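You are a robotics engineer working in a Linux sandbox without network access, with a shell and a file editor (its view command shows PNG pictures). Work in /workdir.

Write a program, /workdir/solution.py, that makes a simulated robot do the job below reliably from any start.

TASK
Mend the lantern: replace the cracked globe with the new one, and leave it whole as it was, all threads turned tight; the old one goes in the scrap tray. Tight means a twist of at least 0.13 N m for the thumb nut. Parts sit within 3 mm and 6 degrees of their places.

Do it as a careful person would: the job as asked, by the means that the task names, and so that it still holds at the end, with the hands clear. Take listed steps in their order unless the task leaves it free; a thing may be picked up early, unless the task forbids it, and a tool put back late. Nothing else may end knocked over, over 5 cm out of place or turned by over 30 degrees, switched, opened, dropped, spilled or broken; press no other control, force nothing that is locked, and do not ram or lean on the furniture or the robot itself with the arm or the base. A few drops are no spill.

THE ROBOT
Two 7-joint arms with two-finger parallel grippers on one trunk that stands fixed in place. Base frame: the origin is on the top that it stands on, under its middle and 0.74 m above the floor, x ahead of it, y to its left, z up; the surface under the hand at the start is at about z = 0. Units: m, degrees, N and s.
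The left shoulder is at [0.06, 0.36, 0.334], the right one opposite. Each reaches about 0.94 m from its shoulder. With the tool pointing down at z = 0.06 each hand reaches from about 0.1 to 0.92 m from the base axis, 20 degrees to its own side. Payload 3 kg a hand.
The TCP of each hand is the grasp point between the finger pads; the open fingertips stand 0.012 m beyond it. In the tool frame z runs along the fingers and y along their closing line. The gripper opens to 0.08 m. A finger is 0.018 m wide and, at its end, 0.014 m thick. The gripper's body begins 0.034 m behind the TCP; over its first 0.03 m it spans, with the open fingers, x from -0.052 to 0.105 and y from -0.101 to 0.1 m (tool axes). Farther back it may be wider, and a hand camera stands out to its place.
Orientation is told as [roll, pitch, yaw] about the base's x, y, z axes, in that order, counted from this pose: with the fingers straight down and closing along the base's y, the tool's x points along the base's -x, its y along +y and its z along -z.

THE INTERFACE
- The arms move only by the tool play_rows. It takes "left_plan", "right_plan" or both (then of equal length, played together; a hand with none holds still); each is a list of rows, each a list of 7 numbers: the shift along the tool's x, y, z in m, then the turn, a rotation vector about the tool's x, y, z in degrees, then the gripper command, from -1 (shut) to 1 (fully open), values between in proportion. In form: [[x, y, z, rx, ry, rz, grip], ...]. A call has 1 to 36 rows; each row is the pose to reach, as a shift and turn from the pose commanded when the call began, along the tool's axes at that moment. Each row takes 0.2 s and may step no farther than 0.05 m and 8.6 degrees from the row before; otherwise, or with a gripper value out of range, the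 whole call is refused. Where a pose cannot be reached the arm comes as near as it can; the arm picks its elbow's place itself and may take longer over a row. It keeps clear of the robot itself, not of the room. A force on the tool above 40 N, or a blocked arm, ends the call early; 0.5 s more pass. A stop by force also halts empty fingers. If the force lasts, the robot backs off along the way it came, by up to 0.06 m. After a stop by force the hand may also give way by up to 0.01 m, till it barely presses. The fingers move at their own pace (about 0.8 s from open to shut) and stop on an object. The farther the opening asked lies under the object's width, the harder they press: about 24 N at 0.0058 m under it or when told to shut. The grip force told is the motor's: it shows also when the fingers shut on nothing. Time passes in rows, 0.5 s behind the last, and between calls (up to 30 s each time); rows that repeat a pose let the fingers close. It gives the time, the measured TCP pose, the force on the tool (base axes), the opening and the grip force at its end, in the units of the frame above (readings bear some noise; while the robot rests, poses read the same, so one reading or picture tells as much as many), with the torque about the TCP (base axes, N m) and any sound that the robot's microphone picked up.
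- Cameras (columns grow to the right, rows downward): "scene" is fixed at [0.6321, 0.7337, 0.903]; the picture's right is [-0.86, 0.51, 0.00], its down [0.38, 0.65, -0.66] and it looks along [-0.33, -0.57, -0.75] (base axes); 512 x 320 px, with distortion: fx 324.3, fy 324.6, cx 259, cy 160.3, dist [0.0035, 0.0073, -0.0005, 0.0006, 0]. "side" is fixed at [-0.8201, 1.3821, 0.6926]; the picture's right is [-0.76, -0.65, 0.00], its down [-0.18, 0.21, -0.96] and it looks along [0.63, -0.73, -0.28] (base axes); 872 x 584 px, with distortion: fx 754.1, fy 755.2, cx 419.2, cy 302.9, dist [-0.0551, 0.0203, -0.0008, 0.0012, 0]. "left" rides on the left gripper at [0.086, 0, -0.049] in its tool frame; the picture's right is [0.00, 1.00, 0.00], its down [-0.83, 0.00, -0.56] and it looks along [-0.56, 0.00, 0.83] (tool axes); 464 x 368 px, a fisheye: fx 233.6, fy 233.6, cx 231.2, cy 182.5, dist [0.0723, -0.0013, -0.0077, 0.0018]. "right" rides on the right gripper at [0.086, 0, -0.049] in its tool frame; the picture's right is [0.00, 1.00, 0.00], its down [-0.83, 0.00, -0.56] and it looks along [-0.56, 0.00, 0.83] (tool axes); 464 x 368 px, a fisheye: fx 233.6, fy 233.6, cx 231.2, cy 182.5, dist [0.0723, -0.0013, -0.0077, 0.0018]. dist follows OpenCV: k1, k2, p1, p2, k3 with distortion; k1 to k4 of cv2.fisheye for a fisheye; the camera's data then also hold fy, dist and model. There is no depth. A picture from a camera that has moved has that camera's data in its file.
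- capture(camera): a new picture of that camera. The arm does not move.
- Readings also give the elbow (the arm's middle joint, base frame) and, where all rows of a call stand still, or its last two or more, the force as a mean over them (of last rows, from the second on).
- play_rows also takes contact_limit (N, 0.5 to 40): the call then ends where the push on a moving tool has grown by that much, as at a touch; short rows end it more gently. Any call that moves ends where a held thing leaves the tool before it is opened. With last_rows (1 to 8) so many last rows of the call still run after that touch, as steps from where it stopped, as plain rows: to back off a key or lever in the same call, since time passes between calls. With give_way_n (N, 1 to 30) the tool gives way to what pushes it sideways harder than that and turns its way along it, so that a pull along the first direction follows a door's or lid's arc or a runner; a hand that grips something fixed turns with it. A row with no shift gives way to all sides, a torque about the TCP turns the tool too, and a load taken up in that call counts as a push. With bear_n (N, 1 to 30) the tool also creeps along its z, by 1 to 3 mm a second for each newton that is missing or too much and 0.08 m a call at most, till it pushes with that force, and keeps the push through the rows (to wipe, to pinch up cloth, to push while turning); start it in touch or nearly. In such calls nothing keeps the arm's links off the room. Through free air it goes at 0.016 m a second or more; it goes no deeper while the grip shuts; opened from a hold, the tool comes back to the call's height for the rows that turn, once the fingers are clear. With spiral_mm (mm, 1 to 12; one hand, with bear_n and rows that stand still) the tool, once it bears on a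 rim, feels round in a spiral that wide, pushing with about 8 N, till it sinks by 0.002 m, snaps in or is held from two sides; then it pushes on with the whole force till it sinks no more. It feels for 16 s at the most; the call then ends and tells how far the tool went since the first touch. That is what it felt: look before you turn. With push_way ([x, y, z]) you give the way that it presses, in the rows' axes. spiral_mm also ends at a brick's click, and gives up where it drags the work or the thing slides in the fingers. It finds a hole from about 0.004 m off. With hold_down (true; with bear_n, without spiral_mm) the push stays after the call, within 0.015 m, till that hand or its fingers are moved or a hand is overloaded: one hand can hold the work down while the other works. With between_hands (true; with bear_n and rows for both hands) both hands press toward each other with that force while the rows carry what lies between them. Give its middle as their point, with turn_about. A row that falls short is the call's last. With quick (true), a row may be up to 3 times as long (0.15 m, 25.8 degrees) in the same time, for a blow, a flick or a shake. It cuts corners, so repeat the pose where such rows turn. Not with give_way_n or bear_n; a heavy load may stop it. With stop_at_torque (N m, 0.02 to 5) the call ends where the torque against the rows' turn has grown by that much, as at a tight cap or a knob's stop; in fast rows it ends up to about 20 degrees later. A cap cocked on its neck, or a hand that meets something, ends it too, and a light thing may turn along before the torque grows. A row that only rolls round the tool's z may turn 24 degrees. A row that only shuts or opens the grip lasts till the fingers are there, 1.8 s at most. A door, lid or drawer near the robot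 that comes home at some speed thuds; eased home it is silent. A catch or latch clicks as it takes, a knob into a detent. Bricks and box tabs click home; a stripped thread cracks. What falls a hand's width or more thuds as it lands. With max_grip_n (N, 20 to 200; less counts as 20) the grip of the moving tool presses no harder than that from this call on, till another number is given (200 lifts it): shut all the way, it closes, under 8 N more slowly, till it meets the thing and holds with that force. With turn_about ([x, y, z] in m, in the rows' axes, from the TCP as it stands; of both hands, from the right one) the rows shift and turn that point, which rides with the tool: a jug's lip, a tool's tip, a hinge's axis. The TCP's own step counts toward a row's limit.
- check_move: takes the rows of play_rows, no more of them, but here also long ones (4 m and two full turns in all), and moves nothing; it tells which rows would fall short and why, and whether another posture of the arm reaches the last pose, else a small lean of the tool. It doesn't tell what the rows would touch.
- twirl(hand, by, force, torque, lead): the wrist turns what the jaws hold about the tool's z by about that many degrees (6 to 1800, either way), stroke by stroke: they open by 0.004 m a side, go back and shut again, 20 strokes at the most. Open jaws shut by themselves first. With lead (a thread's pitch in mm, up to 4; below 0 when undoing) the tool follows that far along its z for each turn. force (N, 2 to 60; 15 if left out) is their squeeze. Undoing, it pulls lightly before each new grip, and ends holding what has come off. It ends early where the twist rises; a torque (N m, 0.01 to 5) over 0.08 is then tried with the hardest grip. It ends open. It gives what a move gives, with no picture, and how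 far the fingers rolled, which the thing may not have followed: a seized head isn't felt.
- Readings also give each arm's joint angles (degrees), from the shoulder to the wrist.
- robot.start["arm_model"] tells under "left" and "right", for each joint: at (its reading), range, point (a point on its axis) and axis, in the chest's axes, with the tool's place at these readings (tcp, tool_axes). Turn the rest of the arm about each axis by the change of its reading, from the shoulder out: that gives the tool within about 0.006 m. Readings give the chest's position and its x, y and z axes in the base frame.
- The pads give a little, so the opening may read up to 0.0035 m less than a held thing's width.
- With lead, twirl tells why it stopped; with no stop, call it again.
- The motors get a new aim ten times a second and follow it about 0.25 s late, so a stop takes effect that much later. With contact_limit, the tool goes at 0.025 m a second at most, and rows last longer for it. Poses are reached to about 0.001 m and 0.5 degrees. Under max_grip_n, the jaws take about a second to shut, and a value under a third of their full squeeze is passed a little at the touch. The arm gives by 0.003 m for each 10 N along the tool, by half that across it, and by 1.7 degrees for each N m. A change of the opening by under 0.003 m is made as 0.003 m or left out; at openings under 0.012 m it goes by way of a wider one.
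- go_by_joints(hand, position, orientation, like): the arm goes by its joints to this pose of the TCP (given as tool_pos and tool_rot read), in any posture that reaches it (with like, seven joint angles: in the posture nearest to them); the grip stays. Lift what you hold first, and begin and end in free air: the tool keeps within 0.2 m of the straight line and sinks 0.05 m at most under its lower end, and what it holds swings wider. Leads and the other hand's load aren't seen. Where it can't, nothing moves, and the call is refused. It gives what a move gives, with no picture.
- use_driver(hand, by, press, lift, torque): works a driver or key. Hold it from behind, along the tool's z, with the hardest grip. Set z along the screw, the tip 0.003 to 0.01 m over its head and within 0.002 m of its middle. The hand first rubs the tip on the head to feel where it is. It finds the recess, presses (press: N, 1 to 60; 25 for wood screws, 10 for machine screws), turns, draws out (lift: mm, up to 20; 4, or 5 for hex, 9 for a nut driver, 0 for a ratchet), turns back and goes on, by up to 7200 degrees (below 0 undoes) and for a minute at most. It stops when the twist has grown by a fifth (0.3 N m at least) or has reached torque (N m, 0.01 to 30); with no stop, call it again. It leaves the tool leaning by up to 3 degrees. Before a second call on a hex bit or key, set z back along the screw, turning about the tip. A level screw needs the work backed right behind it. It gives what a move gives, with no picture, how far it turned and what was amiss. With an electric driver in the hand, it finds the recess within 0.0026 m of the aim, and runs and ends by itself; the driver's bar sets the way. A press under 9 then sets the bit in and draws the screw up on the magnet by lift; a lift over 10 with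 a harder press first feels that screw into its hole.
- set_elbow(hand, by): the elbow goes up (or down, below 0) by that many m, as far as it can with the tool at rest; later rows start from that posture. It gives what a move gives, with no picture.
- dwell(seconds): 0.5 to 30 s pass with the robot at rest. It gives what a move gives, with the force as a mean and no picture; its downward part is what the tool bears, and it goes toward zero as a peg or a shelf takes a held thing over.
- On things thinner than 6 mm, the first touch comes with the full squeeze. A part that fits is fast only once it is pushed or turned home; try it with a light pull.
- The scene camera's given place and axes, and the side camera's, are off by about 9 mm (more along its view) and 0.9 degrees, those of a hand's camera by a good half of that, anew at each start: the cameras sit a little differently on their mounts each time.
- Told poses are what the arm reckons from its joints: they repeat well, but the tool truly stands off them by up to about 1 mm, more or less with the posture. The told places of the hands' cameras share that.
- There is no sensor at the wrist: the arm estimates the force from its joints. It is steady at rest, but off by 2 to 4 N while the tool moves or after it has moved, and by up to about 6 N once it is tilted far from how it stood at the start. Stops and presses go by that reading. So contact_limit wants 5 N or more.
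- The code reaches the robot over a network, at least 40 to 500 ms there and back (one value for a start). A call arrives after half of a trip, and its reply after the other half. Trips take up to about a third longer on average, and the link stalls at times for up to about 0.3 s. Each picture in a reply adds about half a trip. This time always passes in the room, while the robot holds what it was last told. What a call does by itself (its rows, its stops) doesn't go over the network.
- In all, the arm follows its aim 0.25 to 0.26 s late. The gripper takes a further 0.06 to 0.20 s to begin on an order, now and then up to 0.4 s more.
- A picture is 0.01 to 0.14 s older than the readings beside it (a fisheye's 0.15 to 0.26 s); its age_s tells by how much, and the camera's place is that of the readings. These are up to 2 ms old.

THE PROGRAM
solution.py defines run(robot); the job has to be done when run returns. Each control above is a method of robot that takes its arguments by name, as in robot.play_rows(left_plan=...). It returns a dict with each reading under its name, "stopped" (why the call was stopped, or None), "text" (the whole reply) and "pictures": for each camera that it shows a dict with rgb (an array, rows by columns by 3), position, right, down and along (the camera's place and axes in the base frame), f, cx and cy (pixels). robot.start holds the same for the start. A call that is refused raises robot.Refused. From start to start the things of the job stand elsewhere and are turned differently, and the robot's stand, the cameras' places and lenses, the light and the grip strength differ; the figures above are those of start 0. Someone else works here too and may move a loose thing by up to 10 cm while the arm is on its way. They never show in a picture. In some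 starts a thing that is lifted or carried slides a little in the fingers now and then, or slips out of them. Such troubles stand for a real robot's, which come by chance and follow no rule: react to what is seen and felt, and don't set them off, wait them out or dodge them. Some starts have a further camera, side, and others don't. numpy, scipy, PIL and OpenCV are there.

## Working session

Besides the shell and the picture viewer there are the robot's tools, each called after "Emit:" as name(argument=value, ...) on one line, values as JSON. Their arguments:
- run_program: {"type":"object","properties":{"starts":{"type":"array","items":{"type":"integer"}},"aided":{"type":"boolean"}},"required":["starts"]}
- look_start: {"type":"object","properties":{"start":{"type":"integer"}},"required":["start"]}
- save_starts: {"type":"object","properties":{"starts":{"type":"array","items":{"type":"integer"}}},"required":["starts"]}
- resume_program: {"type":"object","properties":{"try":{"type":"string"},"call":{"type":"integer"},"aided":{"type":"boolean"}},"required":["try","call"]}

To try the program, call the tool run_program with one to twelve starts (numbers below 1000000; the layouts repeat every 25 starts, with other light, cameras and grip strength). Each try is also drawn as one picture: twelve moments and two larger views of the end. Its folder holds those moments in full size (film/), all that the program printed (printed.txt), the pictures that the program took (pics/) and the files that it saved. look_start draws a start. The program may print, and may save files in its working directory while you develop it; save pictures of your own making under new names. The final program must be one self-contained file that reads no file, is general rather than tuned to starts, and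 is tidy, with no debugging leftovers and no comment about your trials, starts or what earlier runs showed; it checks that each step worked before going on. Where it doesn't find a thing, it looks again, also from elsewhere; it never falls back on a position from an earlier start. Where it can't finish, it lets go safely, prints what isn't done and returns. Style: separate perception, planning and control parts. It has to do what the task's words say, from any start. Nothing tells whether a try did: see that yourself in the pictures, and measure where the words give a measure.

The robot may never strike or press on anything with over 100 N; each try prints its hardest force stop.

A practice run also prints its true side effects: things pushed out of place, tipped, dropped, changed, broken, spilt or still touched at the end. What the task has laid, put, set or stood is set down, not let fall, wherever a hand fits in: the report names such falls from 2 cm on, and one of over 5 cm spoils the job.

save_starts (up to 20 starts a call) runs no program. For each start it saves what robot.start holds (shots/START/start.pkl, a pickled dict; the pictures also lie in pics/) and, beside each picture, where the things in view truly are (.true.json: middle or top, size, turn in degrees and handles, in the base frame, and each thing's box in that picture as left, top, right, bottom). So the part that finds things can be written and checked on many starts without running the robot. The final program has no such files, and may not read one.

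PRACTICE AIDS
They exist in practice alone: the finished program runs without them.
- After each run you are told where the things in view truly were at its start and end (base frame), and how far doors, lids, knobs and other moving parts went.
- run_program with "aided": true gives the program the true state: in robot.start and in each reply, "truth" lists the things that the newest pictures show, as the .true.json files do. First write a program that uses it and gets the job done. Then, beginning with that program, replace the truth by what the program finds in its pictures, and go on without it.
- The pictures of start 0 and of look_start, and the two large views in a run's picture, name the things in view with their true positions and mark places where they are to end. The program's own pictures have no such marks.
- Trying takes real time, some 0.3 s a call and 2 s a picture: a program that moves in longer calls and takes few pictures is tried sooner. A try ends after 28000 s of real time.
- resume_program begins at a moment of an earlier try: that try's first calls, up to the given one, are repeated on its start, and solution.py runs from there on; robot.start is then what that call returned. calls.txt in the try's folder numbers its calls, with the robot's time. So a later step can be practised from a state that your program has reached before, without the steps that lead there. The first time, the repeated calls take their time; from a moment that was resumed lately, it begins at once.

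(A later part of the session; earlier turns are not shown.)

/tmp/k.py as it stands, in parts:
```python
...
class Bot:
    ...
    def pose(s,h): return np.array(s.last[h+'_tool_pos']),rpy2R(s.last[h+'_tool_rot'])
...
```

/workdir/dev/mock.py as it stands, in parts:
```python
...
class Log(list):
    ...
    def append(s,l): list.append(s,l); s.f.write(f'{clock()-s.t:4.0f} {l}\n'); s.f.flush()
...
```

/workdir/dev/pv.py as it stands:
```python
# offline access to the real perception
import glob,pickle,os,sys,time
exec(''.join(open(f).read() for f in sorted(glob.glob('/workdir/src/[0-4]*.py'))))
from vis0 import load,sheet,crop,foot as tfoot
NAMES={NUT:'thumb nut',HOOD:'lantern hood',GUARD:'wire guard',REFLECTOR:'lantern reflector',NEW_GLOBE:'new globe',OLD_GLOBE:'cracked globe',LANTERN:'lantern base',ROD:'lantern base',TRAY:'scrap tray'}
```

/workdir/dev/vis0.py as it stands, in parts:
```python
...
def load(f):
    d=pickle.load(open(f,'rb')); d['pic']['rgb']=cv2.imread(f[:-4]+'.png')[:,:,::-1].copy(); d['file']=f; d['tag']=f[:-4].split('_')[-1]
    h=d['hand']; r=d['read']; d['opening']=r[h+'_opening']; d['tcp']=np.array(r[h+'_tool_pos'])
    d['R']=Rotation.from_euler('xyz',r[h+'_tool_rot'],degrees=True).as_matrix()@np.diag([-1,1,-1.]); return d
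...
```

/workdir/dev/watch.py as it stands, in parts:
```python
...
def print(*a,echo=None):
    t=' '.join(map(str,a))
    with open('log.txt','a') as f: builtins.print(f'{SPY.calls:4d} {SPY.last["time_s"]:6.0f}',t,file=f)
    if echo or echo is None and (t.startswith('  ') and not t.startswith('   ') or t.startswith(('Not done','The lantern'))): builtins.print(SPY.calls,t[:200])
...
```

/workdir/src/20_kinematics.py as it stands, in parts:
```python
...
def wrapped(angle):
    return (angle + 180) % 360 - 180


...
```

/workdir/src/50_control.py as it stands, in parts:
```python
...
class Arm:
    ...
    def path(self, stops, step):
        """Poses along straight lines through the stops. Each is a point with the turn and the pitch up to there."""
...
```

```bash
cd /workdir; tail -32 runs/032_start5/log.txt | grep -v "no way to stand\|stand the" | cut -c1-260; echo; grep -n "new globe" runs/032_start21/log.txt | sed -n 1,30p | cut -c1-220
```

```text
 318    511      recovered; missing [] load None
 318    511      recovered; missing [] load None
 318    511      recovered; missing [] load None
 318    511      recovered; missing [] load None
 318    511      recovered; missing [] load None
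 318    511      recovered; missing [] load None
 318    511      recovered; missing [] load None
 318    511      recovered; missing [] load None
 318    511      recovered; missing [] load None
 318    511      recovered; missing [] load None
 318    511      recovered; missing [] load None

4:  41     62       find p008_l_survey new globe 1 shift [241.5, -386.8, 0.6] q 0.49 top 0.49 err [-0.5, -2.8]
5:  41     62     spots {'new globe': [0.24, -0.39], 'cracked globe': [0.18, 0.06], 'guard': [0.45, -0.42], 'hood': [0.51, -0.27], 'thumb nut': [0.27, -0.15]}
104: 366    560 put on the new globe
108: 377    578       find p055_l_look new globe 1 shift [2.5, 1.1, -1.2] q 0.53 top 0.53 err [2.0, -1.7]
109: 379    580       find p056_l_look new globe 1 shift [-1.1, 0.5, -1.2] q 0.48 top 0.48 err [0.8, -1.2]
114: 393    606   the new globe is not to be seen
115: 394    611      recovered; missing ['new globe'] load None
116: 394    611 look for the new globe
118: 397    614       fallen p058_l_seek new globe coarse 7098 [(np.float64(0.51), [-0.099, -0.431, 0.0], [325.0, 91.0]), (np.float64(0.51), [-0.099, -0.431, 0.0], [326.0, 91.0]), (np.float64(0.46), [0.085, -0.457, 0.0],
119: 397    614       fallen p058_l_seek new globe coarse 450 [(np.float64(0.69), [0.104, -0.195, 0.052], [175.0, 6.0]), (np.float64(0.69), [0.104, -0.196, 0.053], [174.0, 6.0]), (np.float64(0.68), [0.104, -0.195, 0.052]
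120: 400    626       fallen p059_l_seek new globe fine 0 [] true [0.102, -0.193, 0.087] 0 -29.0
121: 400    626       fallen p059_l_seek new globe fine 450 [(np.float64(0.58), [0.103, -0.202, 0.052], [206.0, 7.0]), (np.float64(0.58), [0.103, -0.202, 0.052], [199.0, 7.0]), (np.float64(0.56), [0.101, -0.196, 0.052], 
122: 400    626 stand the new globe up
124: 410    652       [truth] p060_r_look new globe off [0.7, 10.3, 0.3] tilt 0
125: 410    652       fallen p060_r_look new globe fine 0 [] true [0.102, -0.193, 0.087] 0 -29.0
126: 410    652       fallen p060_r_look new globe fine 450 [(np.float64(0.5), [0.097, -0.196, 0.052], [390.0, 9.0]), (np.float64(0.49), [0.097, -0.197, 0.052], [394.0, 9.0]), (np.float64(0.37), [0.096, -0.198, 0.052], [
127: 412    654       fallen p061_r_look new globe fine 0 [] true [0.102, -0.193, 0.087] 0 -29.0
128: 412    654       fallen p061_r_look new globe fine 450 [(np.float64(0.46), [0.096, -0.197, 0.05], [33.0, 8.0]), (np.float64(0.45), [0.096, -0.197, 0.05], [32.0, 9.0]), (np.float64(0.44), [0.097, -0.197, 0.051], [397
132: 425    677       find p062_r_left new globe 1 shift [1.0, 2.5, -0.3] q 0.46 top 0.46 err [-1.0, -0.5]
133: 426    679 put on the new globe
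137: 435    693       find p065_r_look new globe 1 shift [0.7, -0.2, -0.4] q 0.49 top 0.49 err [-0.3, -0.8]
138: 437    696       find p066_r_look new globe 1 shift [-0.7, 0.3, 0.0] q 0.49 top 0.49 err [-1.0, -0.5]
143: 450    721   the new globe is not to be seen
144: 451    726      recovered; missing ['new globe'] load None
145: 451    726 look for the new globe
150: 466    752   the new globe is not to be seen
151: 467    756      recovered; missing ['new globe'] load None
152: 467    756 look for the new globe
154: 469    758       fallen p071_l_seek new globe coarse 7167 [(np.float64(0.5), [-0.099, -0.433, 0.0], [326.0, 91.0]), (np.float64(0.5), [-0.099, -0.433, 0.0], [326.0, 91.0]), (np.float64(0.46), [0.087, -0.505, -0.0], 
155: 469    758       fallen p071_l_seek new globe coarse 450 [(np.float64(0.68), [0.103, -0.195, 0.052], [163.0, 6.0]), (np.float64(0.67), [0.103, -0.196, 0.052], [157.0, 6.0]), (np.float64(0.66), [0.101, -0.196, 0.052]
```

```bash
cd /workdir/dev; cat > walk.py <<'E'
from pv import *
for run in sorted(glob.glob(f'../runs/{sys.argv[1]}_*')):
    last=None; out=[]
    for f in sorted(glob.glob(run+'/p*_stroke.pkl')):
        d=pickle.load(open(f,'rb')); n=int(os.path.basename(f)[1:4]); t=d['truth']['thumb nut']; b=d['truth']['lantern base']
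        if last is None or n>last+6: out.append([])
        out[-1].append((*t['centre'][:2],b['yaw'],d['hand'][0],d['read'][d['hand']+'_tool_pos'][:2])); last=n
    print(run[8:])
    for o in out:
        a=np.array([x[:3] for x in o]); e=np.array([x[4] for x in o])[1:]-a[:-1,:2]
        print('  ',o[0][3],len(o),'step mm',' '.join(f'{x:.0f}' for x in np.linalg.norm(np.diff(a[:,:2],axis=0),axis=1)*1e3),'| total',((a[-1,:2]-a[0,:2])*1e3).round(),'yaw',round(wrapped(a[-1,2]-a[0,2])),'tcp-true',(e.mean(0)*1e3).round(1),(e.std(0)*1e3).round(1))
E
python3 walk.py 032
```

```text
032_start0
   l 17 step mm 0 0 0 0 1 0 0 1 0 1 0 1 0 1 0 1 | total [0. 4.] yaw 5 tcp-true [-1.1  0.7] [0.6 0.7]
   l 24 step mm 2 1 3 1 0 3 2 2 2 1 1 1 0 0 0 0 0 0 0 0 3 0 1 | total [-19.  -7.] yaw -30 tcp-true [-1.   0.7] [0.6 0.6]
032_start10
   r 17 step mm 1 0 0 0 1 0 0 0 0 2 1 0 1 1 0 1 | total [-7. -3.] yaw 11 tcp-true [ 0.1 -1.3] [0.5 0.7]
   r 21 step mm 0 0 1 0 0 0 0 0 1 0 0 0 0 0 0 0 0 0 0 0 | total [ 2. -1.] yaw -7 tcp-true [-0.4 -1.2] [0.7 0.6]
032_start11
   l 17 step mm 1 0 0 0 0 0 0 0 1 0 1 3 1 0 0 0 | total [-4.  4.] yaw 6 tcp-true [-1.2 -0.1] [0.8 0.4]
   l 22 step mm 0 0 0 0 0 0 0 0 0 0 0 0 0 0 0 0 0 1 0 1 0 | total [ 2. -1.] yaw -5 tcp-true [-0.2  0. ] [0.6 0.5]
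032_start12
   r 17 step mm 0 0 0 0 0 0 1 2 0 4 0 0 0 1 1 1 | total [10. -3.] yaw 16 tcp-true [ 1.4 -0.7] [0.5 0.6]
   r 21 step mm 0 1 0 1 0 1 0 0 0 1 2 1 0 0 0 0 0 0 0 0 | total [3. 4.] yaw -13 tcp-true [ 0.6 -0.6] [0.6 0.5]
032_start14
   r 17 step mm 0 1 0 0 1 4 3 2 4 0 2 4 2 2 2 1 | total [-13.  23.] yaw 48 tcp-true [-1.2  0.8] [0.6 0.6]
   r 22 step mm 1 2 1 2 2 2 3 0 0 0 0 1 0 0 0 0 0 0 0 3 1 | total [-12.  13.] yaw -30 tcp-true [-0.6  1.2] [0.8 0.8]
032_start18
   r 24 step mm 1 0 0 0 2 3 3 1 0 1 0 1 0 0 2 1 1 2 0 1 1 0 0 | total [-6. 19.] yaw 29 tcp-true [-1.4  1.1] [0.6 0.8]
   r 32 step mm 0 0 0 0 0 0 0 1 0 0 0 1 0 0 1 0 1 1 0 0 1 1 0 0 0 0 0 0 0 0 1 | total [-6.  2.] yaw -8 tcp-true [-1.2  1.3] [0.5 0.6]
032_start2
   l 21 step mm 1 0 0 0 0 1 2 1 2 4 0 1 2 0 0 0 2 0 0 0 | total [14.  4.] yaw 21 tcp-true [1.  1.2] [1.  0.6]
   l 21 step mm 0 1 1 0 0 0 1 1 0 0 0 0 0 0 0 0 0 1 0 1 | total [-1. -1.] yaw -7 tcp-true [-1.4  1.7] [1.2 1.2]
032_start21
   l 30 step mm 0 0 0 1 1 1 1 1 0 0 1 0 1 0 1 0 0 0 0 0 1 0 0 1 1 1 0 1 0 | total [-8. -8.] yaw 12 tcp-true [ 0.1 -1.7] [0.6 0.6]
032_start22
   r 26 step mm 3 3 0 0 0 1 0 1 0 1 1 1 3 0 1 0 2 1 0 0 0 1 1 1 0 | total [-11.  16.] yaw 31 tcp-true [-1.1 -0.4] [0.6 0.8]
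032_start5
   r 33 step mm 0 0 0 0 0 0 0 0 2 0 1 0 0 0 0 0 0 0 0 0 1 0 0 0 0 0 0 0 0 0 1 0 | total [-4.  3.] yaw 5 tcp-true [-0.8  0.1] [0.7 0.6]
032_start7
   l 38 step mm 0 0 0 0 0 0 1 1 0 0 0 0 0 0 0 0 0 0 0 0 0 0 0 0 0 0 0 0 0 0 0 0 0 0 0 0 0 | total [ 0. -1.] yaw 3 tcp-true [0.8 0.8] [0.6 0.5]
   l 40 step mm 0 0 0 0 0 0 0 0 0 0 1 0 1 0 0 0 1 0 0 0 0 0 0 0 0 0 0 1 0 0 0 0 0 0 0 1 2 0 0 | total [3. 0.] yaw -11 tcp-true [1.1 1.7] [0.7 0.5]
032_start8
   r 51 step mm 1 1 1 0 0 0 0 1 0 0 0 0 0 0 0 0 0 1 0 0 0 0 1 0 1 0 0 0 0 0 1 0 0 0 0 0 0 1 0 0 0 0 0 0 0 1 0 0 1 0 | total [ 1. 11.] yaw 19 tcp-true [-1.3  1.5] [0.6 0.6]
```

```bash
cd /workdir; for s in 2 8 11 12 18 21; do grep -B2 "new globe is not to be seen" runs/032_start$s/log.txt | grep find | cut -c18-140 | sed "s/^/$s /" | head -7; done; echo; grep -h "find.*lantern [23] " runs/032_*/log.txt | awk '{print $6, $(NF-5), $(NF-3)}' | sort | awk '{printf "%s:%s/%s ",$1,$2,$3}' | cut -c1-1800; echo; grep -v "recovered\|stand the\|no way" runs/032_start5/log.txt | tail -14 | cut -c1-330
```

```text
2  find p047_r_base lantern 3 shift [0.1, 0.7, -0.7] q 0.44 top 0.31 err [1.6, 3.1]
2  find p048_r_base lantern 3 shift [-0.2, -0.2, -0.6] q 0.42 top 0.32 err [1.3, 2.9]
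2  find p050_r_base lantern 3 shift [-0.8, 0.4, -0.8] q 0.44 top 0.3 err [1.5, 3.1]
2  find p051_r_base lantern 3 shift [0.3, -0.3, -0.9] q 0.41 top 0.3 err [1.8, 2.8]
2  find p053_r_base lantern 3 shift [-0.5, 0.2, -0.6] q 0.43 top 0.3 err [1.7, 3.1]
2  find p054_r_base lantern 3 shift [-0.1, -0.3, -0.6] q 0.41 top 0.32 err [1.6, 2.8]
2  find p056_r_base lantern 3 shift [-1.1, 0.7, -0.8] q 0.42 top 0.33 err [1.2, 3.3]
8  find p077_r_left lantern 3 shift [0.6, -0.2, -0.4] q 0.46 top 0.33 err [0.2, 0.7]
8  find p082_r_base lantern 3 shift [1.0, 0.2, -1.0] q 0.44 top 0.21 err [0.5, 0.5]
8  find p083_r_base lantern 3 shift [-0.6, 0.0, -0.6] q 0.44 top 0.24 err [-0.1, 0.5]
8  find p093_r_left lantern 3 shift [-0.0, 0.2, -0.8] q 0.47 top 0.35 err [-0.2, 0.8]
8  find p095_r_base lantern 3 shift [0.3, -0.4, -1.2] q 0.43 top 0.22 err [0.1, 0.1]
8  find p096_r_base lantern 3 shift [-0.1, 0.6, -0.5] q 0.45 top 0.25 err [-0.0, 0.7]
8  find p110_r_left lantern 3 shift [0.0, 0.4, -0.7] q 0.48 top 0.36 err [-0.2, 1.0]
11  find p044_r_base lantern 3 shift [-0.6, -2.0, -0.4] q 0.47 top 0.33 err [-0.3, -0.6]
11  find p045_r_base lantern 3 shift [-0.2, 0.3, -0.6] q 0.47 top 0.36 err [-0.5, -0.3]
12  find p043_l_base lantern 3 shift [-1.3, 0.3, -1.1] q 0.48 top 0.34 err [1.0, -0.1]
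12  find p044_l_base lantern 3 shift [-0.1, -0.2, -0.9] q 0.44 top 0.35 err [0.9, -0.3]
12  find p046_l_base lantern 3 shift [-0.2, 0.6, -1.0] q 0.48 top 0.36 err [1.2, -0.1]
12  find p047_l_base lantern 3 shift [0.1, -0.1, -0.8] q 0.46 top 0.37 err [1.2, -0.2]
18  find p061_l_base lantern 3 shift [0.2, 0.4, -0.6] q 0.49 top 0.33 err [-0.4, -2.3]
18  find p062_l_base lantern 3 shift [-0.1, -0.1, -0.8] q 0.45 top 0.38 err [-0.5, -2.4]
21  find p057_l_left lantern 3 shift [0.2, -0.9, -1.1] q 0.36 top 0.33 err [1.0, -1.6]
21  find p067_r_left lantern 3 shift [-0.1, 0.4, -0.4] q 0.4 top 0.38 err [-1.9, -0.4]
21  find p069_l_base lantern 3 shift [1.1, -0.4, -0.7] q 0.46 top 0.3 err [0.4, -2.2]
21  find p070_l_base lantern 3 shift [-0.4, 0.3, -0.9] q 0.45 top 0.34 err [0.0, -1.9]
21  find p080_l_left lantern 3 shift [0.5, -1.0, -1.0] q 0.36 top 0.32 err [1.0, -1.6]
21  find p090_l_left lantern 3 shift [-0.1, -0.6, -1.2] q 0.37 top 0.33 err [0.3, -2.0]
21  find p100_l_left lantern 3 shift [0.4, -1.1, -1.2] q 0.37 top 0.35 err [1.1, -2.2]

2:0.47/0.61 2:0.47/0.64 2:0.48/0.62 2:0.48/0.63 2:0.49/0.61 2:0.49/0.63 2:0.49/0.64 2:0.49/0.65 2:0.49/0.66 2:0.5/0.62 2:0.5/0.67 2:0.5/0.68 2:0.51/0.64 2:0.52/0.61 2:0.54/0.64 2:0.54/0.65 2:0.54/0.68 2:0.55/0.62 2:0.55/0.63 2:0.55/0.69 2:0.55/0.69 2:0.56/0.61 2:0.56/0.65 2:0.56/0.66 2:0.56/0.67 2:0.56/0.67 2:0.56/0.68 2:0.56/0.68 2:0.57/0.63 2:0.57/0.65 2:0.57/0.65 2:0.57/0.67 2:0.57/0.68 2:0.57/0.69 2:0.57/0.69 2:0.58/0.68 2:0.58/0.69 2:0.58/0.71 2:0.58/0.72 2:0.59/0.71 3:0.36/0.32 3:0.36/0.32 3:0.36/0.33 3:0.37/0.33 3:0.37/0.35 3:0.37/0.41 3:0.38/0.27 3:0.38/0.29 3:0.39/0.32 3:0.39/0.35 3:0.39/0.38 3:0.4/0.32 3:0.4/0.38 3:0.4/0.38 3:0.4/0.42 3:0.4/0.43 3:0.41/0.29 3:0.41/0.29 3:0.41/0.3 3:0.41/0.32 3:0.42/0.31 3:0.42/0.32 3:0.42/0.32 3:0.42/0.33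 3:0.42/0.45 3:0.42/0.47 3:0.43/0.22 3:0.43/0.24 3:0.43/0.3 3:0.43/0.4 3:0.43/0.4 3:0.43/0.4 3:0.43/0.45 3:0.43/0.47 3:0.44/0.21 3:0.44/0.24 3:0.44/0.24 3:0.44/0.3 3:0.44/0.31 3:0.44/0.35 3:0.44/0.36 3:0.44/0.37 3:0.44/0.42 3:0.44/0.43 3:0.44/0.44 3:0.45/0.24 3:0.45/0.25 3:0.45/0.25 3:0.45/0.26 3:0.45/0.26 3:0.45/0.34 3:0.45/0.38 3:0.45/0.39 3:0.45/0.4 3:0.45/0.43 3:0.45/0.43 3:0.45/0.44 3:0.45/0.57 3:0.46/0.3 3:0.46/0.33 3:0.46/0.34 3:0.46/0.35 3:0.46/0.37 3:0.46/0.4 3:0.46/0.41 3:0.46/0.41 3:0.46/0.55 3:0.47/0.21 3:0.47/0.26 3:0.47/0.31 3:0.47/0.31 3:0.47/0.32 3:0.47/0.33 3:0.47/0.34 3:0.47/0.35 3:0.47/0.36 3:0.47/0.39 3:0.47/0.42 3:0.47/0.47 3:0.47/0.49 3:0.47/0.52 3:0.48/0.34 3:0.48/0.34 3:0.48/0.36 3:0.48/0.36 3:0.48/0.39 3:0.48/0.4 3:0.48/0.41 3:0.49/0.29 3:0.49/0.33 3:0.49/0.37 3:0.5/0.32 3:0.5/0.39 3:0.5/0.39 3:0.51/0.36 3:0.52/0.33 3:0.52/0.35 3:0.52/0.43 3:0.52/0.46 3:0.54/0.37 3:0.54/0.48 3:0.55/0.45 3:1090/p097_r_seek 3:1398/p120_l_seek 3:931/p080_l_base 3:976/p084_r_seek 

 300    476     undone 2400 base -94.0 nut 146.0 rel 240.0 z 0.193
 300    476 take off the thumb nut
 300    476      right tilt 0 hd 315.0 goal [0.33 0.21 0.  ] merit 4.3
 303    481       find p044_r_look lantern 7 shift [0.0, 0.0, -0.3] q 0.65 top 0.56 err [-0.9, 0.3]
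 306    488      carry high False turn -45.0 goal [0.33 0.21 0.  ]
 308    489       find p045_r_lift lantern 6 shift [-0.0, -0.4, 0.1] q 0.63 top 0.72 err [-0.9, -0.0]
 310    491       [stop] play_rows stopped in row 4 (right hand): the held thing left the tool; the commanded pose is now the measured one
 310    491       [heard] thud
 310    493   the right hand did not get there: stopped in row 4 (right hand): the held thing left the tool; the commanded pose is now the measured one
 312    498 look for the thumb nut
 315    501       [truth] p046_r_seek thumb nut off [58.0, 61.0, 0.0] tilt 180
 315    501       fallen p046_r_seek thumb nut coarse 5305 [(np.float64(0.59), [0.644, 0.084, 0.0], [72.0, 93.0]), (np.float64(0.58), [0.645, 0.083, 0.0], [73.0, 93.0]), (np.float64(0.53), [0.642, 0.089, -0.0], [257.0, 89.0])] true [0.388, 0.271, 0.01] 180 68.0
 318    511       [truth] p047_r_seek thumb nut off [58.0, 61.0, 0.0] tilt 180
 318    511       fallen p047_r_seek thumb nut fine 441 [(np.float64(0.55), [0.622, 0.101, -0.001], [270.0, 95.0]), (np.float64(0.5), [0.629, 0.108, -0.001], [92.0, 89.0]), (np.float64(0.49), [0.616, 0.108, 0.001], [91.0, 90.0])] true [0.388, 0.271, 0.01] 180 68.0
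```

```bash
cd /workdir; cat dev/m2.py; python3 dev/m2.py 3 1.0 runs/032_start8/p082_r_base.png runs/032_start8/p083_r_base.png runs/032_start21/p057_l_left.png runs/032_start2/p048_r_base.png runs/032_start5/p046_r_seek.png runs/032_start5/p047_r_seek.png
```

```text
import sys,cv2,numpy as np,glob,os
# m2.py cols scale glob[:x0,y0,x1,y1]...
cols=int(sys.argv[1]);k=float(sys.argv[2]);ims=[]
for n in sys.argv[3:]:
    crop=None
    if ':' in n: n,c=n.split(':'); crop=list(map(int,c.split(',')))
    for f in sorted(glob.glob(n if n.endswith('.png') else n+'.png')):
        im=cv2.imread(f)
        if crop: im=im[crop[1]:crop[3],crop[0]:crop[2]]
        im=cv2.resize(im,None,fx=k,fy=k,interpolation=cv2.INTER_CUBIC if k>1 else cv2.INTER_AREA)
        cv2.putText(im,f.split('/')[-2].replace('start','s')+'/'+os.path.basename(f)[:-4] if '/' in f else f,(3,14),0,0.45,(255,255,0),1); ims.append(im)
H=max(i.shape[0] for i in ims);W=max(i.shape[1] for i in ims)
rows=-(-len(ims)//cols);out=np.zeros((H*rows,W*cols,3),np.uint8)
for i,im in enumerate(ims): out[i//cols*H:i//cols*H+im.shape[0],i%cols*W:i%cols*W+im.shape[1]]=im
cv2.imwrite('/workdir/pics/m.png',out)
```

View /workdir/pics/m.png

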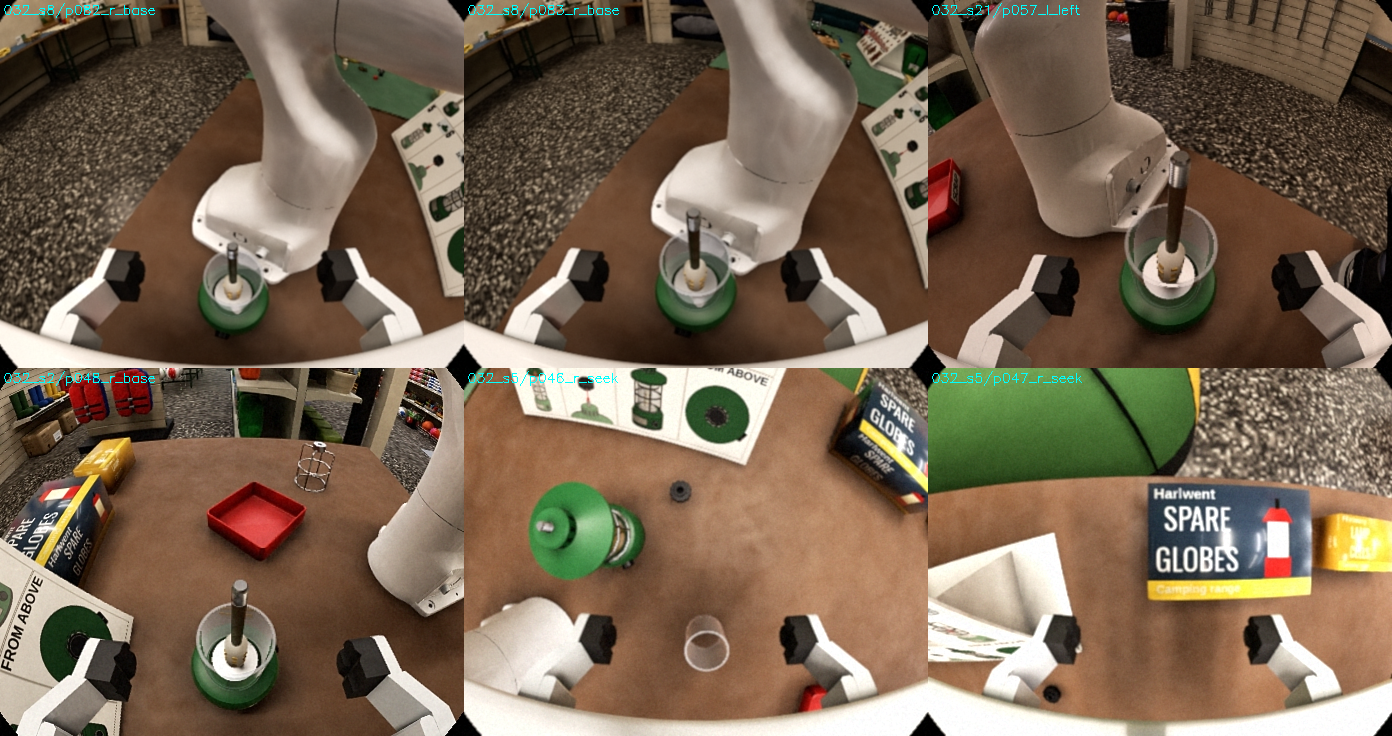

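```bash
cd /workdir; for s in 0 2 7 8 10 11 12 14 18 21 22; do echo "== $s"; grep -h "hold p\|seek_hole\|\[heard\]\|\[stop\]" runs/032_start$s/log.txt | grep -v "touch\|contact" | cut -c1-170 | head -12; grep -h "sink gap" runs/032_start$s/log.txt | awk '{printf "%s ",$5}'; echo; done; grep -h "\[stop\]" runs/032_*/log.txt | cut -c19-90 | sed 's/[0-9.]\+/N/g' | sort | uniq -c | sort -rn | head
```

```text
== 0
 194    340       [stop] play_rows stopped in row 11 (right hand): the force on the tool changed by as much as was asked; the commanded pose now 
 215    383       [stop] play_rows stopped in row 9 (left hand): the force on the tool changed by as much as was asked; the commanded pose now li
 236    427       [stop] play_rows stopped in row 10 (right hand): the force on the tool changed by as much as was asked; the commanded pose now 
 258    475       [stop] play_rows stopped in row 9 (left hand): the force on the tool changed by as much as was asked; the commanded pose now li
 285    532       [stop] play_rows stopped in row 9 (right hand): the force on the tool changed by as much as was asked; the commanded pose now l
 312    584       [stop] play_rows stopped in row 9 (left hand): the force on the tool changed by as much as was asked; the commanded pose now li
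 330    630       [stop] play_rows stopped in row 11 (left hand): the force on the tool changed by as much as was asked; the commanded pose now l
 358    685       [stop] play_rows stopped in row 8 (right hand): the force on the tool changed by as much as was asked; the commanded pose now l
 387    735       [stop] play_rows stopped in row 10 (left hand): the force on the tool changed by as much as was asked; the commanded pose now l
 418    791       [stop] play_rows stopped in row 5 (right hand): the force on the tool changed by as much as was asked; the commanded pose now l
 419    793       hold p063_r_held thumb nut [1.1, 0.9, 0.6] lean 0.0 true ([-0.3, -0.2, 0.1], 0)
 420    793       [stop] play_rows stopped in row 3 (right hand): it sank and bears again, or is held from two sides; the commanded pose is now t
-0.3 0.7 -1.2 0.1 0.4 0.4 0.1 0.9 0.6 5.4 -0.4 
== 2
 230    370       [stop] play_rows stopped in row 9 (left hand): the force on the tool changed by as much as was asked; the commanded pose now li
 247    406       [stop] play_rows stopped in row 8 (left hand): the force on the tool changed by as much as was asked; the commanded pose now li
 266    447       [stop] play_rows stopped in row 10 (right hand): the force on the tool changed by as much as was asked; the commanded pose now 
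 284    482       [stop] play_rows stopped in row 9 (right hand): the force on the tool changed by as much as was asked; the commanded pose now l
 309    529       [stop] play_rows stopped in row 6 (right hand): the force on the tool changed by as much as was asked; the commanded pose now l
 375    658       [stop] play_rows stopped in row 11 (left hand): the force on the tool changed by as much as was asked; the commanded pose now l
 403    721       [stop] play_rows stopped in row 9 (right hand): the force on the tool changed by as much as was asked; the commanded pose now l
 426    763       [stop] play_rows stopped in row 9 (right hand): the force on the tool changed by as much as was asked; the commanded pose now l
 427    765       hold p071_r_held guard [1.2, 2.0, -2.5] lean 0.1 true ([-0.1, 1.6, -6.1], 0)
 432    770       [stop] play_rows stopped in row 5 (right hand): the force on the tool changed by as much as was asked; the commanded pose now l
 476    855       [stop] play_rows stopped in row 10 (left hand): the force on the tool changed by as much as was asked; the commanded pose now l
 495    889       [stop] play_rows stopped in row 7 (left hand): the force on the tool changed by as much as was asked; the commanded pose now li
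0.0 0.7 -0.6 0.1 2.5 0.1 -0.0 6.6 4.0 0.6 4.8 -0.6 
== 7
 360    533       [stop] play_rows stopped in row 9 (left hand): the force on the tool changed by as much as was asked; the commanded pose now li
 378    567       [stop] play_rows stopped in row 8 (left hand): the force on the tool changed by as much as was asked; the commanded pose now li
 399    611       [stop] play_rows stopped in row 10 (right hand): the force on the tool changed by as much as was asked; the commanded pose now 
 418    648       [stop] play_rows stopped in row 10 (right hand): the force on the tool changed by as much as was asked; the commanded pose now 
 439    698       [stop] play_rows stopped in row 9 (left hand): the force on the tool changed by as much as was asked; the commanded pose now li
 469    759       [stop] play_rows stopped in row 10 (right hand): the force on the tool changed by as much as was asked; the commanded pose now 
 494    804       [stop] play_rows stopped in row 9 (right hand): the force on the tool changed by as much as was asked; the commanded pose now l
 516    852       [stop] play_rows stopped in row 10 (right hand): the force on the tool changed by as much as was asked; the commanded pose now 
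 541    899       [stop] play_rows stopped in row 9 (right hand): the force on the tool changed by as much as was asked; the commanded pose now l
 570    954       [stop] play_rows stopped in row 10 (left hand): the force on the tool changed by as much as was asked; the commanded pose now l
 595    997       [stop] play_rows stopped in row 11 (left hand): the force on the tool changed by as much as was asked; the commanded pose now l
0.1 0.6 -0.8 0.1 0.2 -0.3 0.3 -0.3 0.3 0.7 -0.3 
== 8
 465    696       [stop] play_rows stopped in row 7 (right hand): the force on the tool changed by as much as was asked; the commanded pose now l
 480    727       [stop] play_rows stopped in row 9 (right hand): the force on the tool changed by as much as was asked; the commanded pose now l
 500    767       [stop] play_rows stopped in row 11 (right hand): the force on the tool changed by as much as was asked; the commanded pose now 
 524    820       [stop] play_rows stopped in row 10 (left hand): the force on the tool changed by as much as was asked; the commanded pose now l
 552    885       [stop] play_rows stopped in row 7 (right hand): the force on the tool changed by as much as was asked; the commanded pose now l
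 608   1012       [stop] play_rows stopped in row 12 (right hand): the force on the tool changed by as much as was asked; the commanded pose now 
 630   1057       [stop] play_rows stopped in row 7 (right hand): the force on the tool changed by as much as was asked; the commanded pose now l
 694   1210       [stop] play_rows stopped in row 11 (right hand): the force on the tool changed by as much as was asked; the commanded pose now 
 722   1266       [stop] play_rows stopped in row 7 (right hand): the force on the tool changed by as much as was asked; the commanded pose now l
 802   1452       [stop] play_rows stopped in row 10 (right hand): the force on the tool changed by as much as was asked; the commanded pose now 
 825   1501       [stop] play_rows stopped in row 9 (right hand): the force on the tool changed by as much as was asked; the commanded pose now l
0.3 0.6 -0.4 0.0 0.3 -0.7 0.2 -0.4 -0.1 -1.6 0.1 
== 10
 210    358       [stop] play_rows stopped in row 10 (right hand): the force on the tool changed by as much as was asked; the commanded pose now 
 227    389       [stop] play_rows stopped in row 11 (right hand): the force on the tool changed by as much as was asked; the commanded pose now 
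 245    425       [stop] play_rows stopped in row 12 (right hand): the force on the tool changed by as much as was asked; the commanded pose now 
 264    462       [stop] play_rows stopped in row 10 (right hand): the force on the tool changed by as much as was asked; the commanded pose now 
 289    505       [stop] play_rows stopped in row 10 (right hand): the force on the tool changed by as much as was asked; the commanded pose now 
 317    550       [stop] play_rows stopped in row 10 (right hand): the force on the tool changed by as much as was asked; the commanded pose now 
 342    604       [stop] play_rows stopped in row 11 (left hand): the force on the tool changed by as much as was asked; the commanded pose now l
 369    657       [stop] play_rows stopped in row 9 (right hand): the force on the tool changed by as much as was asked; the commanded pose now l
 393    696       [stop] play_rows stopped in row 9 (right hand): the force on the tool changed by as much as was asked; the commanded pose now l
 412    729       [stop] play_rows stopped in row 6 (right hand): the force on the tool changed by as much as was asked; the commanded pose now l
 413    731       hold p065_r_held thumb nut [-1.7, -1.0, 0.4] lean -0.0 true ([-1.1, 1.1, -0.1], 1)
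 414    749       seek_hole [2.8, 3.2, -4.7] 
-0.2 1.0 -1.5 0.6 -0.3 -0.4 -0.4 0.7 0.4 4.6 -0.3 
== 11
 197    366       [stop] play_rows stopped in row 12 (left hand): the force on the tool changed by as much as was asked; the commanded pose now l
 215    400       [stop] play_rows stopped in row 9 (left hand): the force on the tool changed by as much as was asked; the commanded pose now li
 235    446       [stop] play_rows stopped in row 10 (right hand): the force on the tool changed by as much as was asked; the commanded pose now 
 254    483       [stop] play_rows stopped in row 10 (right hand): the force on the tool changed by as much as was asked; the commanded pose now 
 279    534       [stop] play_rows stopped in row 5 (right hand): the force on the tool changed by as much as was asked; the commanded pose now l
 280    535       hold p042_r_held new globe [0.3, -0.9, -2.6] lean -2.8 true ([0.4, -1.2, -3.0], 3)
 281    554       seek_hole [-2.6, 8.0, -1.1] 
 282    554       [stop] play_rows stopped in row 4 (right hand): the force on the tool changed by as much as was asked; the commanded pose now l
 314    614       [stop] play_rows stopped in row 4 (right hand): the force on the tool changed by as much as was asked; the commanded pose now l
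 315    615       hold p051_r_held reflector [1.0, -0.1, -4.8] lean 0.1 true ([0.6, -0.0, -5.8], 0)
 320    621       [stop] play_rows stopped in row 7 (right hand): the force on the tool changed by as much as was asked; the commanded pose now l
 339    659       [stop] play_rows stopped in row 10 (right hand): the force on the tool changed by as much as was asked; the commanded pose now 
-0.1 1.3 -1.0 -0.4 4.0 2.8 6.3 1.5 -0.1 1.3 12.6 1.5 3.9 
== 12
 193    311       [stop] play_rows stopped in row 5 (right hand): the force on the tool changed by as much as was asked; the commanded pose now l
 194    312       [stop] play_rows stopped in row 5 (right hand): the force on the tool changed by as much as was asked; the commanded pose now l
 210    341       [stop] play_rows stopped in row 9 (right hand): the force on the tool changed by as much as was asked; the commanded pose now l
 231    381       [stop] play_rows stopped in row 10 (left hand): the force on the tool changed by as much as was asked; the commanded pose now l
 249    414       [stop] play_rows stopped in row 10 (left hand): the force on the tool changed by as much as was asked; the commanded pose now l
 250    417       [stop] play_rows stopped in row 2 (left hand): the force on the tool changed by as much as was asked; the commanded pose now li
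 281    472       [stop] play_rows stopped in row 8 (right hand): the force on the tool changed by as much as was asked; the commanded pose now l
 333    564       [stop] play_rows stopped in row 9 (left hand): the force on the tool changed by as much as was asked; the commanded pose now li
 352    605       [stop] play_rows stopped in row 10 (left hand): the force on the tool changed by as much as was asked; the commanded pose now l
 379    648       [stop] play_rows stopped in row 8 (left hand): the force on the tool changed by as much as was asked; the commanded pose now li
 402    690       [stop] play_rows stopped in row 1 (right hand): the force on the tool passed its limit at 40 N (the readings are from after the
 408    704       [stop] play_rows stopped in row 9 (right hand): the force on the tool changed by as much as was asked; the commanded pose now l
4.5 4.5 1.2 -1.0 18.9 18.8 0.8 -0.3 -0.0 0.8 0.6 4.6 -0.6 
== 14
 196    343       [stop] play_rows stopped in row 9 (right hand): the force on the tool changed by as much as was asked; the commanded pose now l
 214    376       [stop] play_rows stopped in row 8 (right hand): the force on the tool changed by as much as was asked; the commanded pose now l
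 232    410       [stop] play_rows stopped in row 11 (right hand): the force on the tool changed by as much as was asked; the commanded pose now 
 255    460       [stop] play_rows stopped in row 7 (left hand): the force on the tool changed by as much as was asked; the commanded pose now li
 286    516       [stop] play_rows stopped in row 9 (right hand): the force on the tool changed by as much as was asked; the commanded pose now l
 318    574       [stop] play_rows stopped in row 9 (left hand): the force on the tool changed by as much as was asked; the commanded pose now li
 340    621       [stop] play_rows stopped in row 13 (left hand): the force on the tool changed by as much as was asked; the commanded pose now l
 372    683       [stop] play_rows stopped in row 9 (right hand): the force on the tool changed by as much as was asked; the commanded pose now l
 400    734       [stop] play_rows stopped in row 9 (right hand): the force on the tool changed by as much as was asked; the commanded pose now l
 424    769       [stop] play_rows stopped in row 6 (right hand): the force on the tool changed by as much as was asked; the commanded pose now l
 425    771       hold p063_r_held thumb nut [0.5, 0.1, 1.2] lean -0.0 true ([-0.2, 0.0, -0.3], 0)
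 426    789       seek_hole [-4.4, 0.9, -4.7] 
0.0 0.8 -0.8 1.8 0.2 0.1 -0.4 0.8 0.7 4.8 0.0 
== 18
 282    423       [stop] play_rows stopped in row 9 (right hand): the force on the tool changed by as much as was asked; the commanded pose now l
 301    456       [stop] play_rows stopped in row 11 (right hand): the force on the tool changed by as much as was asked; the commanded pose now 
 321    502       [stop] play_rows stopped in row 13 (left hand): the force on the tool changed by as much as was asked; the commanded pose now l
 347    555       [stop] play_rows stopped in row 10 (right hand): the force on the tool changed by as much as was asked; the commanded pose now 
 367    596       [stop] play_rows stopped in row 11 (right hand): the force on the tool changed by as much as was asked; the commanded pose now 
 400    655       [stop] play_rows stopped in row 9 (left hand): the force on the tool changed by as much as was asked; the commanded pose now li
 433    712       [stop] play_rows stopped in row 8 (left hand): the force on the tool changed by as much as was asked; the commanded pose now li
 451    748       [stop] play_rows stopped in row 10 (left hand): the force on the tool changed by as much as was asked; the commanded pose now l
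 483    808       [stop] play_rows stopped in row 8 (right hand): the force on the tool changed by as much as was asked; the commanded pose now l
 508    849       [stop] play_rows stopped in row 11 (right hand): the force on the tool changed by as much as was asked; the commanded pose now 
 543    916       [stop] play_rows stopped in row 6 (right hand): the force on the tool changed by as much as was asked; the commanded pose now l
 544    918       hold p087_r_held thumb nut [-1.7, 2.3, 0.4] lean 0.0 true ([-0.1, 2.1, -0.2], 1)
0.1 0.4 -0.5 -0.3 -0.8 -0.6 -0.3 -0.3 0.6 0.2 6.7 0.4 
== 21
 298    427       [stop] play_rows stopped in row 12 (left hand): the force on the tool changed by as much as was asked; the commanded pose now l
 316    457       [stop] play_rows stopped in row 12 (left hand): the force on the tool changed by as much as was asked; the commanded pose now l
 339    504       [stop] play_rows stopped in row 11 (right hand): the force on the tool changed by as much as was asked; the commanded pose now 
 362    553       [stop] play_rows stopped in row 10 (left hand): the force on the tool changed by as much as was asked; the commanded pose now l
 390    602       [stop] play_rows stopped in row 8 (left hand): the force on the tool changed by as much as was asked; the commanded pose now li
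 422    671       [stop] play_rows stopped in row 12 (right hand): the force on the tool changed by as much as was asked; the commanded pose now 
 447    716       [stop] play_rows stopped in row 8 (right hand): the force on the tool changed by as much as was asked; the commanded pose now l
 486    795       [stop] play_rows stopped in row 13 (left hand): the force on the tool changed by as much as was asked; the commanded pose now l
 509    838       [stop] play_rows stopped in row 10 (left hand): the force on the tool changed by as much as was asked; the commanded pose now l
 531    886       [stop] play_rows stopped in row 11 (left hand): the force on the tool changed by as much as was asked; the commanded pose now l
 557    931       [stop] play_rows stopped in row 5 (left hand): the force on the tool changed by as much as was asked; the commanded pose now li
 578    976       [stop] play_rows stopped in row 13 (left hand): the force on the tool changed by as much as was asked; the commanded pose now l
-0.1 0.7 -1.6 -0.2 0.5 -2.4 -0.1 -1.3 0.1 -0.5 1.8 -0.6 0.1 -2.4 -1.0 -2.8 0.0 -2.1 0.0 
== 22
 275    430       [stop] play_rows stopped in row 12 (right hand): the force on the tool changed by as much as was asked; the commanded pose now 
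 291    460       [stop] play_rows stopped in row 9 (right hand): the force on the tool changed by as much as was asked; the commanded pose now l
 309    496       [stop] play_rows stopped in row 12 (right hand): the force on the tool changed by as much as was asked; the commanded pose now 
 332    541       [stop] play_rows stopped in row 7 (left hand): the force on the tool changed by as much as was asked; the commanded pose now li
0.2 0.7 -2.0 0.5 
     47 [stop] play_rows stopped in row N (right hand): the force on the tool ch
     31 [stop] play_rows stopped in row N (right hand): the force on the tool c
     25 [stop] play_rows stopped in row N (left hand): the force on the tool cha
     25 [stop] play_rows stopped in row N (left hand): the force on the tool ch
      3 [stop] play_rows stopped in row N (right hand): it sank and bears again,
      1 [stop] play_rows stopped in row N (right hand): the held thing left the 
      1 [stop] play_rows stopped in row N (right hand): the force on the tool pa
      1 [stop] play_rows stopped in row N (left hand): the force on the tool pas
```

```bash
cd /workdir; cat > dev/sum.sh <<'E'
#!/bin/bash
# sum.sh logfile [from to] -> significant lines
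awk -v a=${2:-0} -v b=${3:-99999} '$1>=a && $1<=b' $1 | grep -v "changed by as much\|stroke -\?[0-9]\|_stroke \|spots {" | { [ -z "$ALL" ] && grep -v " find p.* q \| carry high\|sink gap -\?[01]\.\| tilt .* hd " || cat; } | sed 's/np.float64//g; s/; the commanded pose.*//; s/  */ /g; s/play_rows stopped in //' | cut -c1-${W:-170}
E
chmod +x dev/sum.sh; ALL=1 dev/sum.sh runs/032_start11/log.txt 270 300; dev/sum.sh runs/032_start11/log.txt 300 440; echo; ALL=1 dev/sum.sh runs/032_start12/log.txt 238 256;  ALL=1 dev/sum.sh runs/032_start12/log.txt 392 412
```

```text
 272 518 carry high False turn 15.0 goal [ 0.32 -0.239 0.052]
 279 535 sink gap 4.0 off [-0.4, -0.7, 4.0] force [ 0.1 -2.4 -0.5]
 280 535 hold p042_r_held new globe [0.3, -0.9, -2.6] lean -2.8 true ([0.4, -1.2, -3.0], 3)
 281 554 seek_hole [-2.6, 8.0, -1.1] 
 282 555 sink gap 2.8 off [-3.0, 7.3, 2.8] force [ 2.3 -3.1 -1.5]
 285 558 find p043_r_left lantern 3 shift [-2.5, 5.9, -0.1] q 0.46 top 0.55 err [0.2, 1.3]
 286 561 put on the reflector
 290 568 find p044_r_base lantern 3 shift [-0.6, -2.0, -0.4] q 0.47 top 0.33 err [-0.3, -0.6]
 292 571 find p045_r_base lantern 3 shift [-0.2, 0.3, -0.6] q 0.47 top 0.36 err [-0.5, -0.3]
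 292 571 the new globe is not to be seen
 293 576 recovered; missing ['new globe'] load None
 293 576 look for the new globe
 295 577 find p046_r_seek lantern 3 shift [1.3, -2.9, -0.8] q 0.47 top 0.47 err [0.7, -3.2]
 295 577 put on the reflector
 298 584 find p047_r_base lantern 3 shift [-1.2, 2.5, -0.5] q 0.47 top 0.34 err [-0.4, -0.6]
 300 587 find p048_r_base lantern 3 shift [0.1, 0.2, -0.3] q 0.52 top 0.43 err [-0.3, -0.4]
 314 615 sink gap 6.3 off [-0.5, -0.0, 6.3] force [-0.5 2.2 1.1]
 315 615 hold p051_r_held reflector [1.0, -0.1, -4.8] lean 0.1 true ([0.6, -0.0, -5.8], 0)
 324 629 put the cracked globe in the tray
 343 668 put on the guard
 364 713 put on the hood
 381 746 [stop] row 1 (left hand): the force on the tool passed its limit at 47 N (the readings are from after the 
 386 760 sink gap 12.6 off [0.5, 0.8, 12.6] force [3.5 1.4 2.3]
 387 760 hold p064_l_held hood [-0.7, 0.3, -11.5] lean -0.2 true ([-0.1, -0.5, -12.6], 1)
 395 773 put on the thumb nut
 414 806 sink gap 3.9 off [0.0, -0.8, 3.9] force [1.1 0.4 0.5]
 418 812 tighten the thumb nut

 238 396 find p035_l_look lantern 4 shift [-0.0, -0.1, 0.1] q 0.64 top 0.72 err [1.3, 0.8]
 240 398 find p036_l_look lantern 4 shift [-0.4, 0.2, 0.3] q 0.65 top 0.66 err [0.9, 1.1]
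 245 406 carry high False turn -45.0 goal [0.33 0.21 0. ]
 249 417 sink gap 18.9 off [-0.3, 0.2, 18.9] force [ 1.3 -0.1 3.3]
 250 418 sink gap 18.8 off [-0.4, -0.0, 18.8] force [0.6 0.1 2.4]
 253 420 [truth] p037_l_left lantern off [-5.0, -12.0, 0.0] tilt 0
 253 420 find p037_l_left cracked globe 2 shift [-0.0, 1.1, -0.4] q 0.75 top 0.77 err [-0.0, 0.1]
 254 423 put on the new globe
 392 675 find p062_r_base lantern 5 shift [-0.4, -0.7, -0.1] q 0.5 top 0.52 err [1.1, -0.2]
 393 678 right tilt 0 hd 210.0 goal [0.11 0.13 0.14] merit 2.4
 397 683 find p063_r_look hood 1 shift [0.6, 0.1, -1.1] q 0.96 top 0.96 err [1.3, -0.9]
 399 685 find p064_r_look hood 1 shift [-0.5, -0.3, 1.0] q 0.87 top 0.87 err [0.9, -1.2]
 402 690 [stop] row 1 (right hand): the force on the tool passed its limit at 40 N (the readings are from after the
 402 691 carry high False turn 120.0 goal [0.114 0.125 0.14 ]
 408 706 sink gap 0.6 off [-0.7, -0.2, 0.6] force [-0.9 -0.2 2.8]
 411 708 find p065_r_left lantern 6 shift [0.1, -0.5, 0.1] q 0.69 top 0.77 err [1.2, -0.6]
 412 710 put on the thumb nut
```

```bash
cd /workdir; sed -n '378,384p' runs/032_start11/calls.txt | cut -c1-260; sed -n '400,404p' runs/032_start12/calls.txt | cut -c1-260; ALL=1 dev/sum.sh runs/032_start11/log.txt 372 388; ls runs/032_start11 | grep -v "^p0\|^p1"; cd dev; python3 - <<'E'
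from pv import *
for f in glob.glob('../runs/032_start11/p06[2-5]*.pkl')+glob.glob('../runs/032_start12/p06[34]*.pkl'):
    d=load(f); print(f[8:],d['tcp'],d['truth']['lantern hood'],d['opening'])
E
```

```text
378 741.5 s capture
379 743.2 s play_rows
380 745.8 s play_rows
381 747.3 s play_rows
382 751.6 s play_rows
383 752.7 s play_rows
384 754.8 s play_rows
400 687.1 s play_rows
401 689.5 s play_rows
402 691.2 s play_rows
403 697.1 s play_rows
404 697.9 s play_rows
 372 733 left tilt 0 hd 150.0 goal [ 0.32 -0.24 0.14] merit 3.8
 376 738 find p062_l_look hood 1 shift [2.0, -1.3, -0.3] q 0.89 top 0.89 err [1.4, -1.4]
 378 741 find p063_l_look hood 1 shift [-1.9, 1.6, 0.8] q 0.88 top 0.88 err [-0.5, 0.3]
 381 746 [stop] row 1 (left hand): the force on the tool passed its limit at 47 N (the readings are from after the 
 381 747 carry high False turn -45.0 goal [ 0.317 -0.236 0.14 ]
 386 760 sink gap 12.6 off [0.5, 0.8, 12.6] force [3.5 1.4 2.3]
 387 760 hold p064_l_held hood [-0.7, 0.3, -11.5] lean -0.2 true ([-0.1, -0.5, -12.6], 1)
calls.txt
film
film.png
log.txt
pics
printed.txt
solution.py
032_start11/p065_l_left.pkl [ 0.3176 -0.2365  0.2431] {'name': 'lantern hood', 'centre': [0.317, -0.235, 0.158], 'size': [0.092, 0.092, 0.036], 'yaw': -60.0, 'tilt': 0, 'foot_top_z': [0.14, 0.176]} 0.0794
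032_start11/p062_l_look.pkl [0.3584 0.0309 0.2401] {'name': 'lantern hood', 'centre': [0.359, 0.031, 0.018], 'size': [0.092, 0.092, 0.036], 'yaw': -14.0, 'tilt': 0, 'foot_top_z': [0.0, 0.036]} 0.0801
032_start11/p063_l_look.pkl [0.3606 0.0293 0.0921] {'name': 'lantern hood', 'centre': [0.359, 0.031, 0.018], 'size': [0.092, 0.092, 0.036], 'yaw': -14.0, 'tilt': 0, 'foot_top_z': [0.0, 0.036]} 0.0801
032_start11/p064_l_held.pkl [ 0.3171 -0.2355  0.1846] {'name': 'lantern hood', 'centre': [0.317, -0.236, 0.158], 'size': [0.092, 0.092, 0.036], 'yaw': -59.0, 'tilt': 1, 'foot_top_z': [0.14, 0.177]} 0.0339
032_start12/p063_r_look.pkl [ 0.4509 -0.0006  0.2404] {'name': 'lantern hood', 'centre': [0.45, 0.001, 0.018], 'size': [0.092, 0.092, 0.036], 'yaw': 153.0, 'tilt': 0, 'foot_top_z': [0.0, 0.036]} 0.0799
032_start12/p064_r_look.pkl [4.511e-01 4.000e-04 9.190e-02] {'name': 'lantern hood', 'centre': [0.45, 0.001, 0.018], 'size': [0.092, 0.092, 0.036], 'yaw': 153.0, 'tilt': 0, 'foot_top_z': [0.0, 0.036]} 0.0799
```

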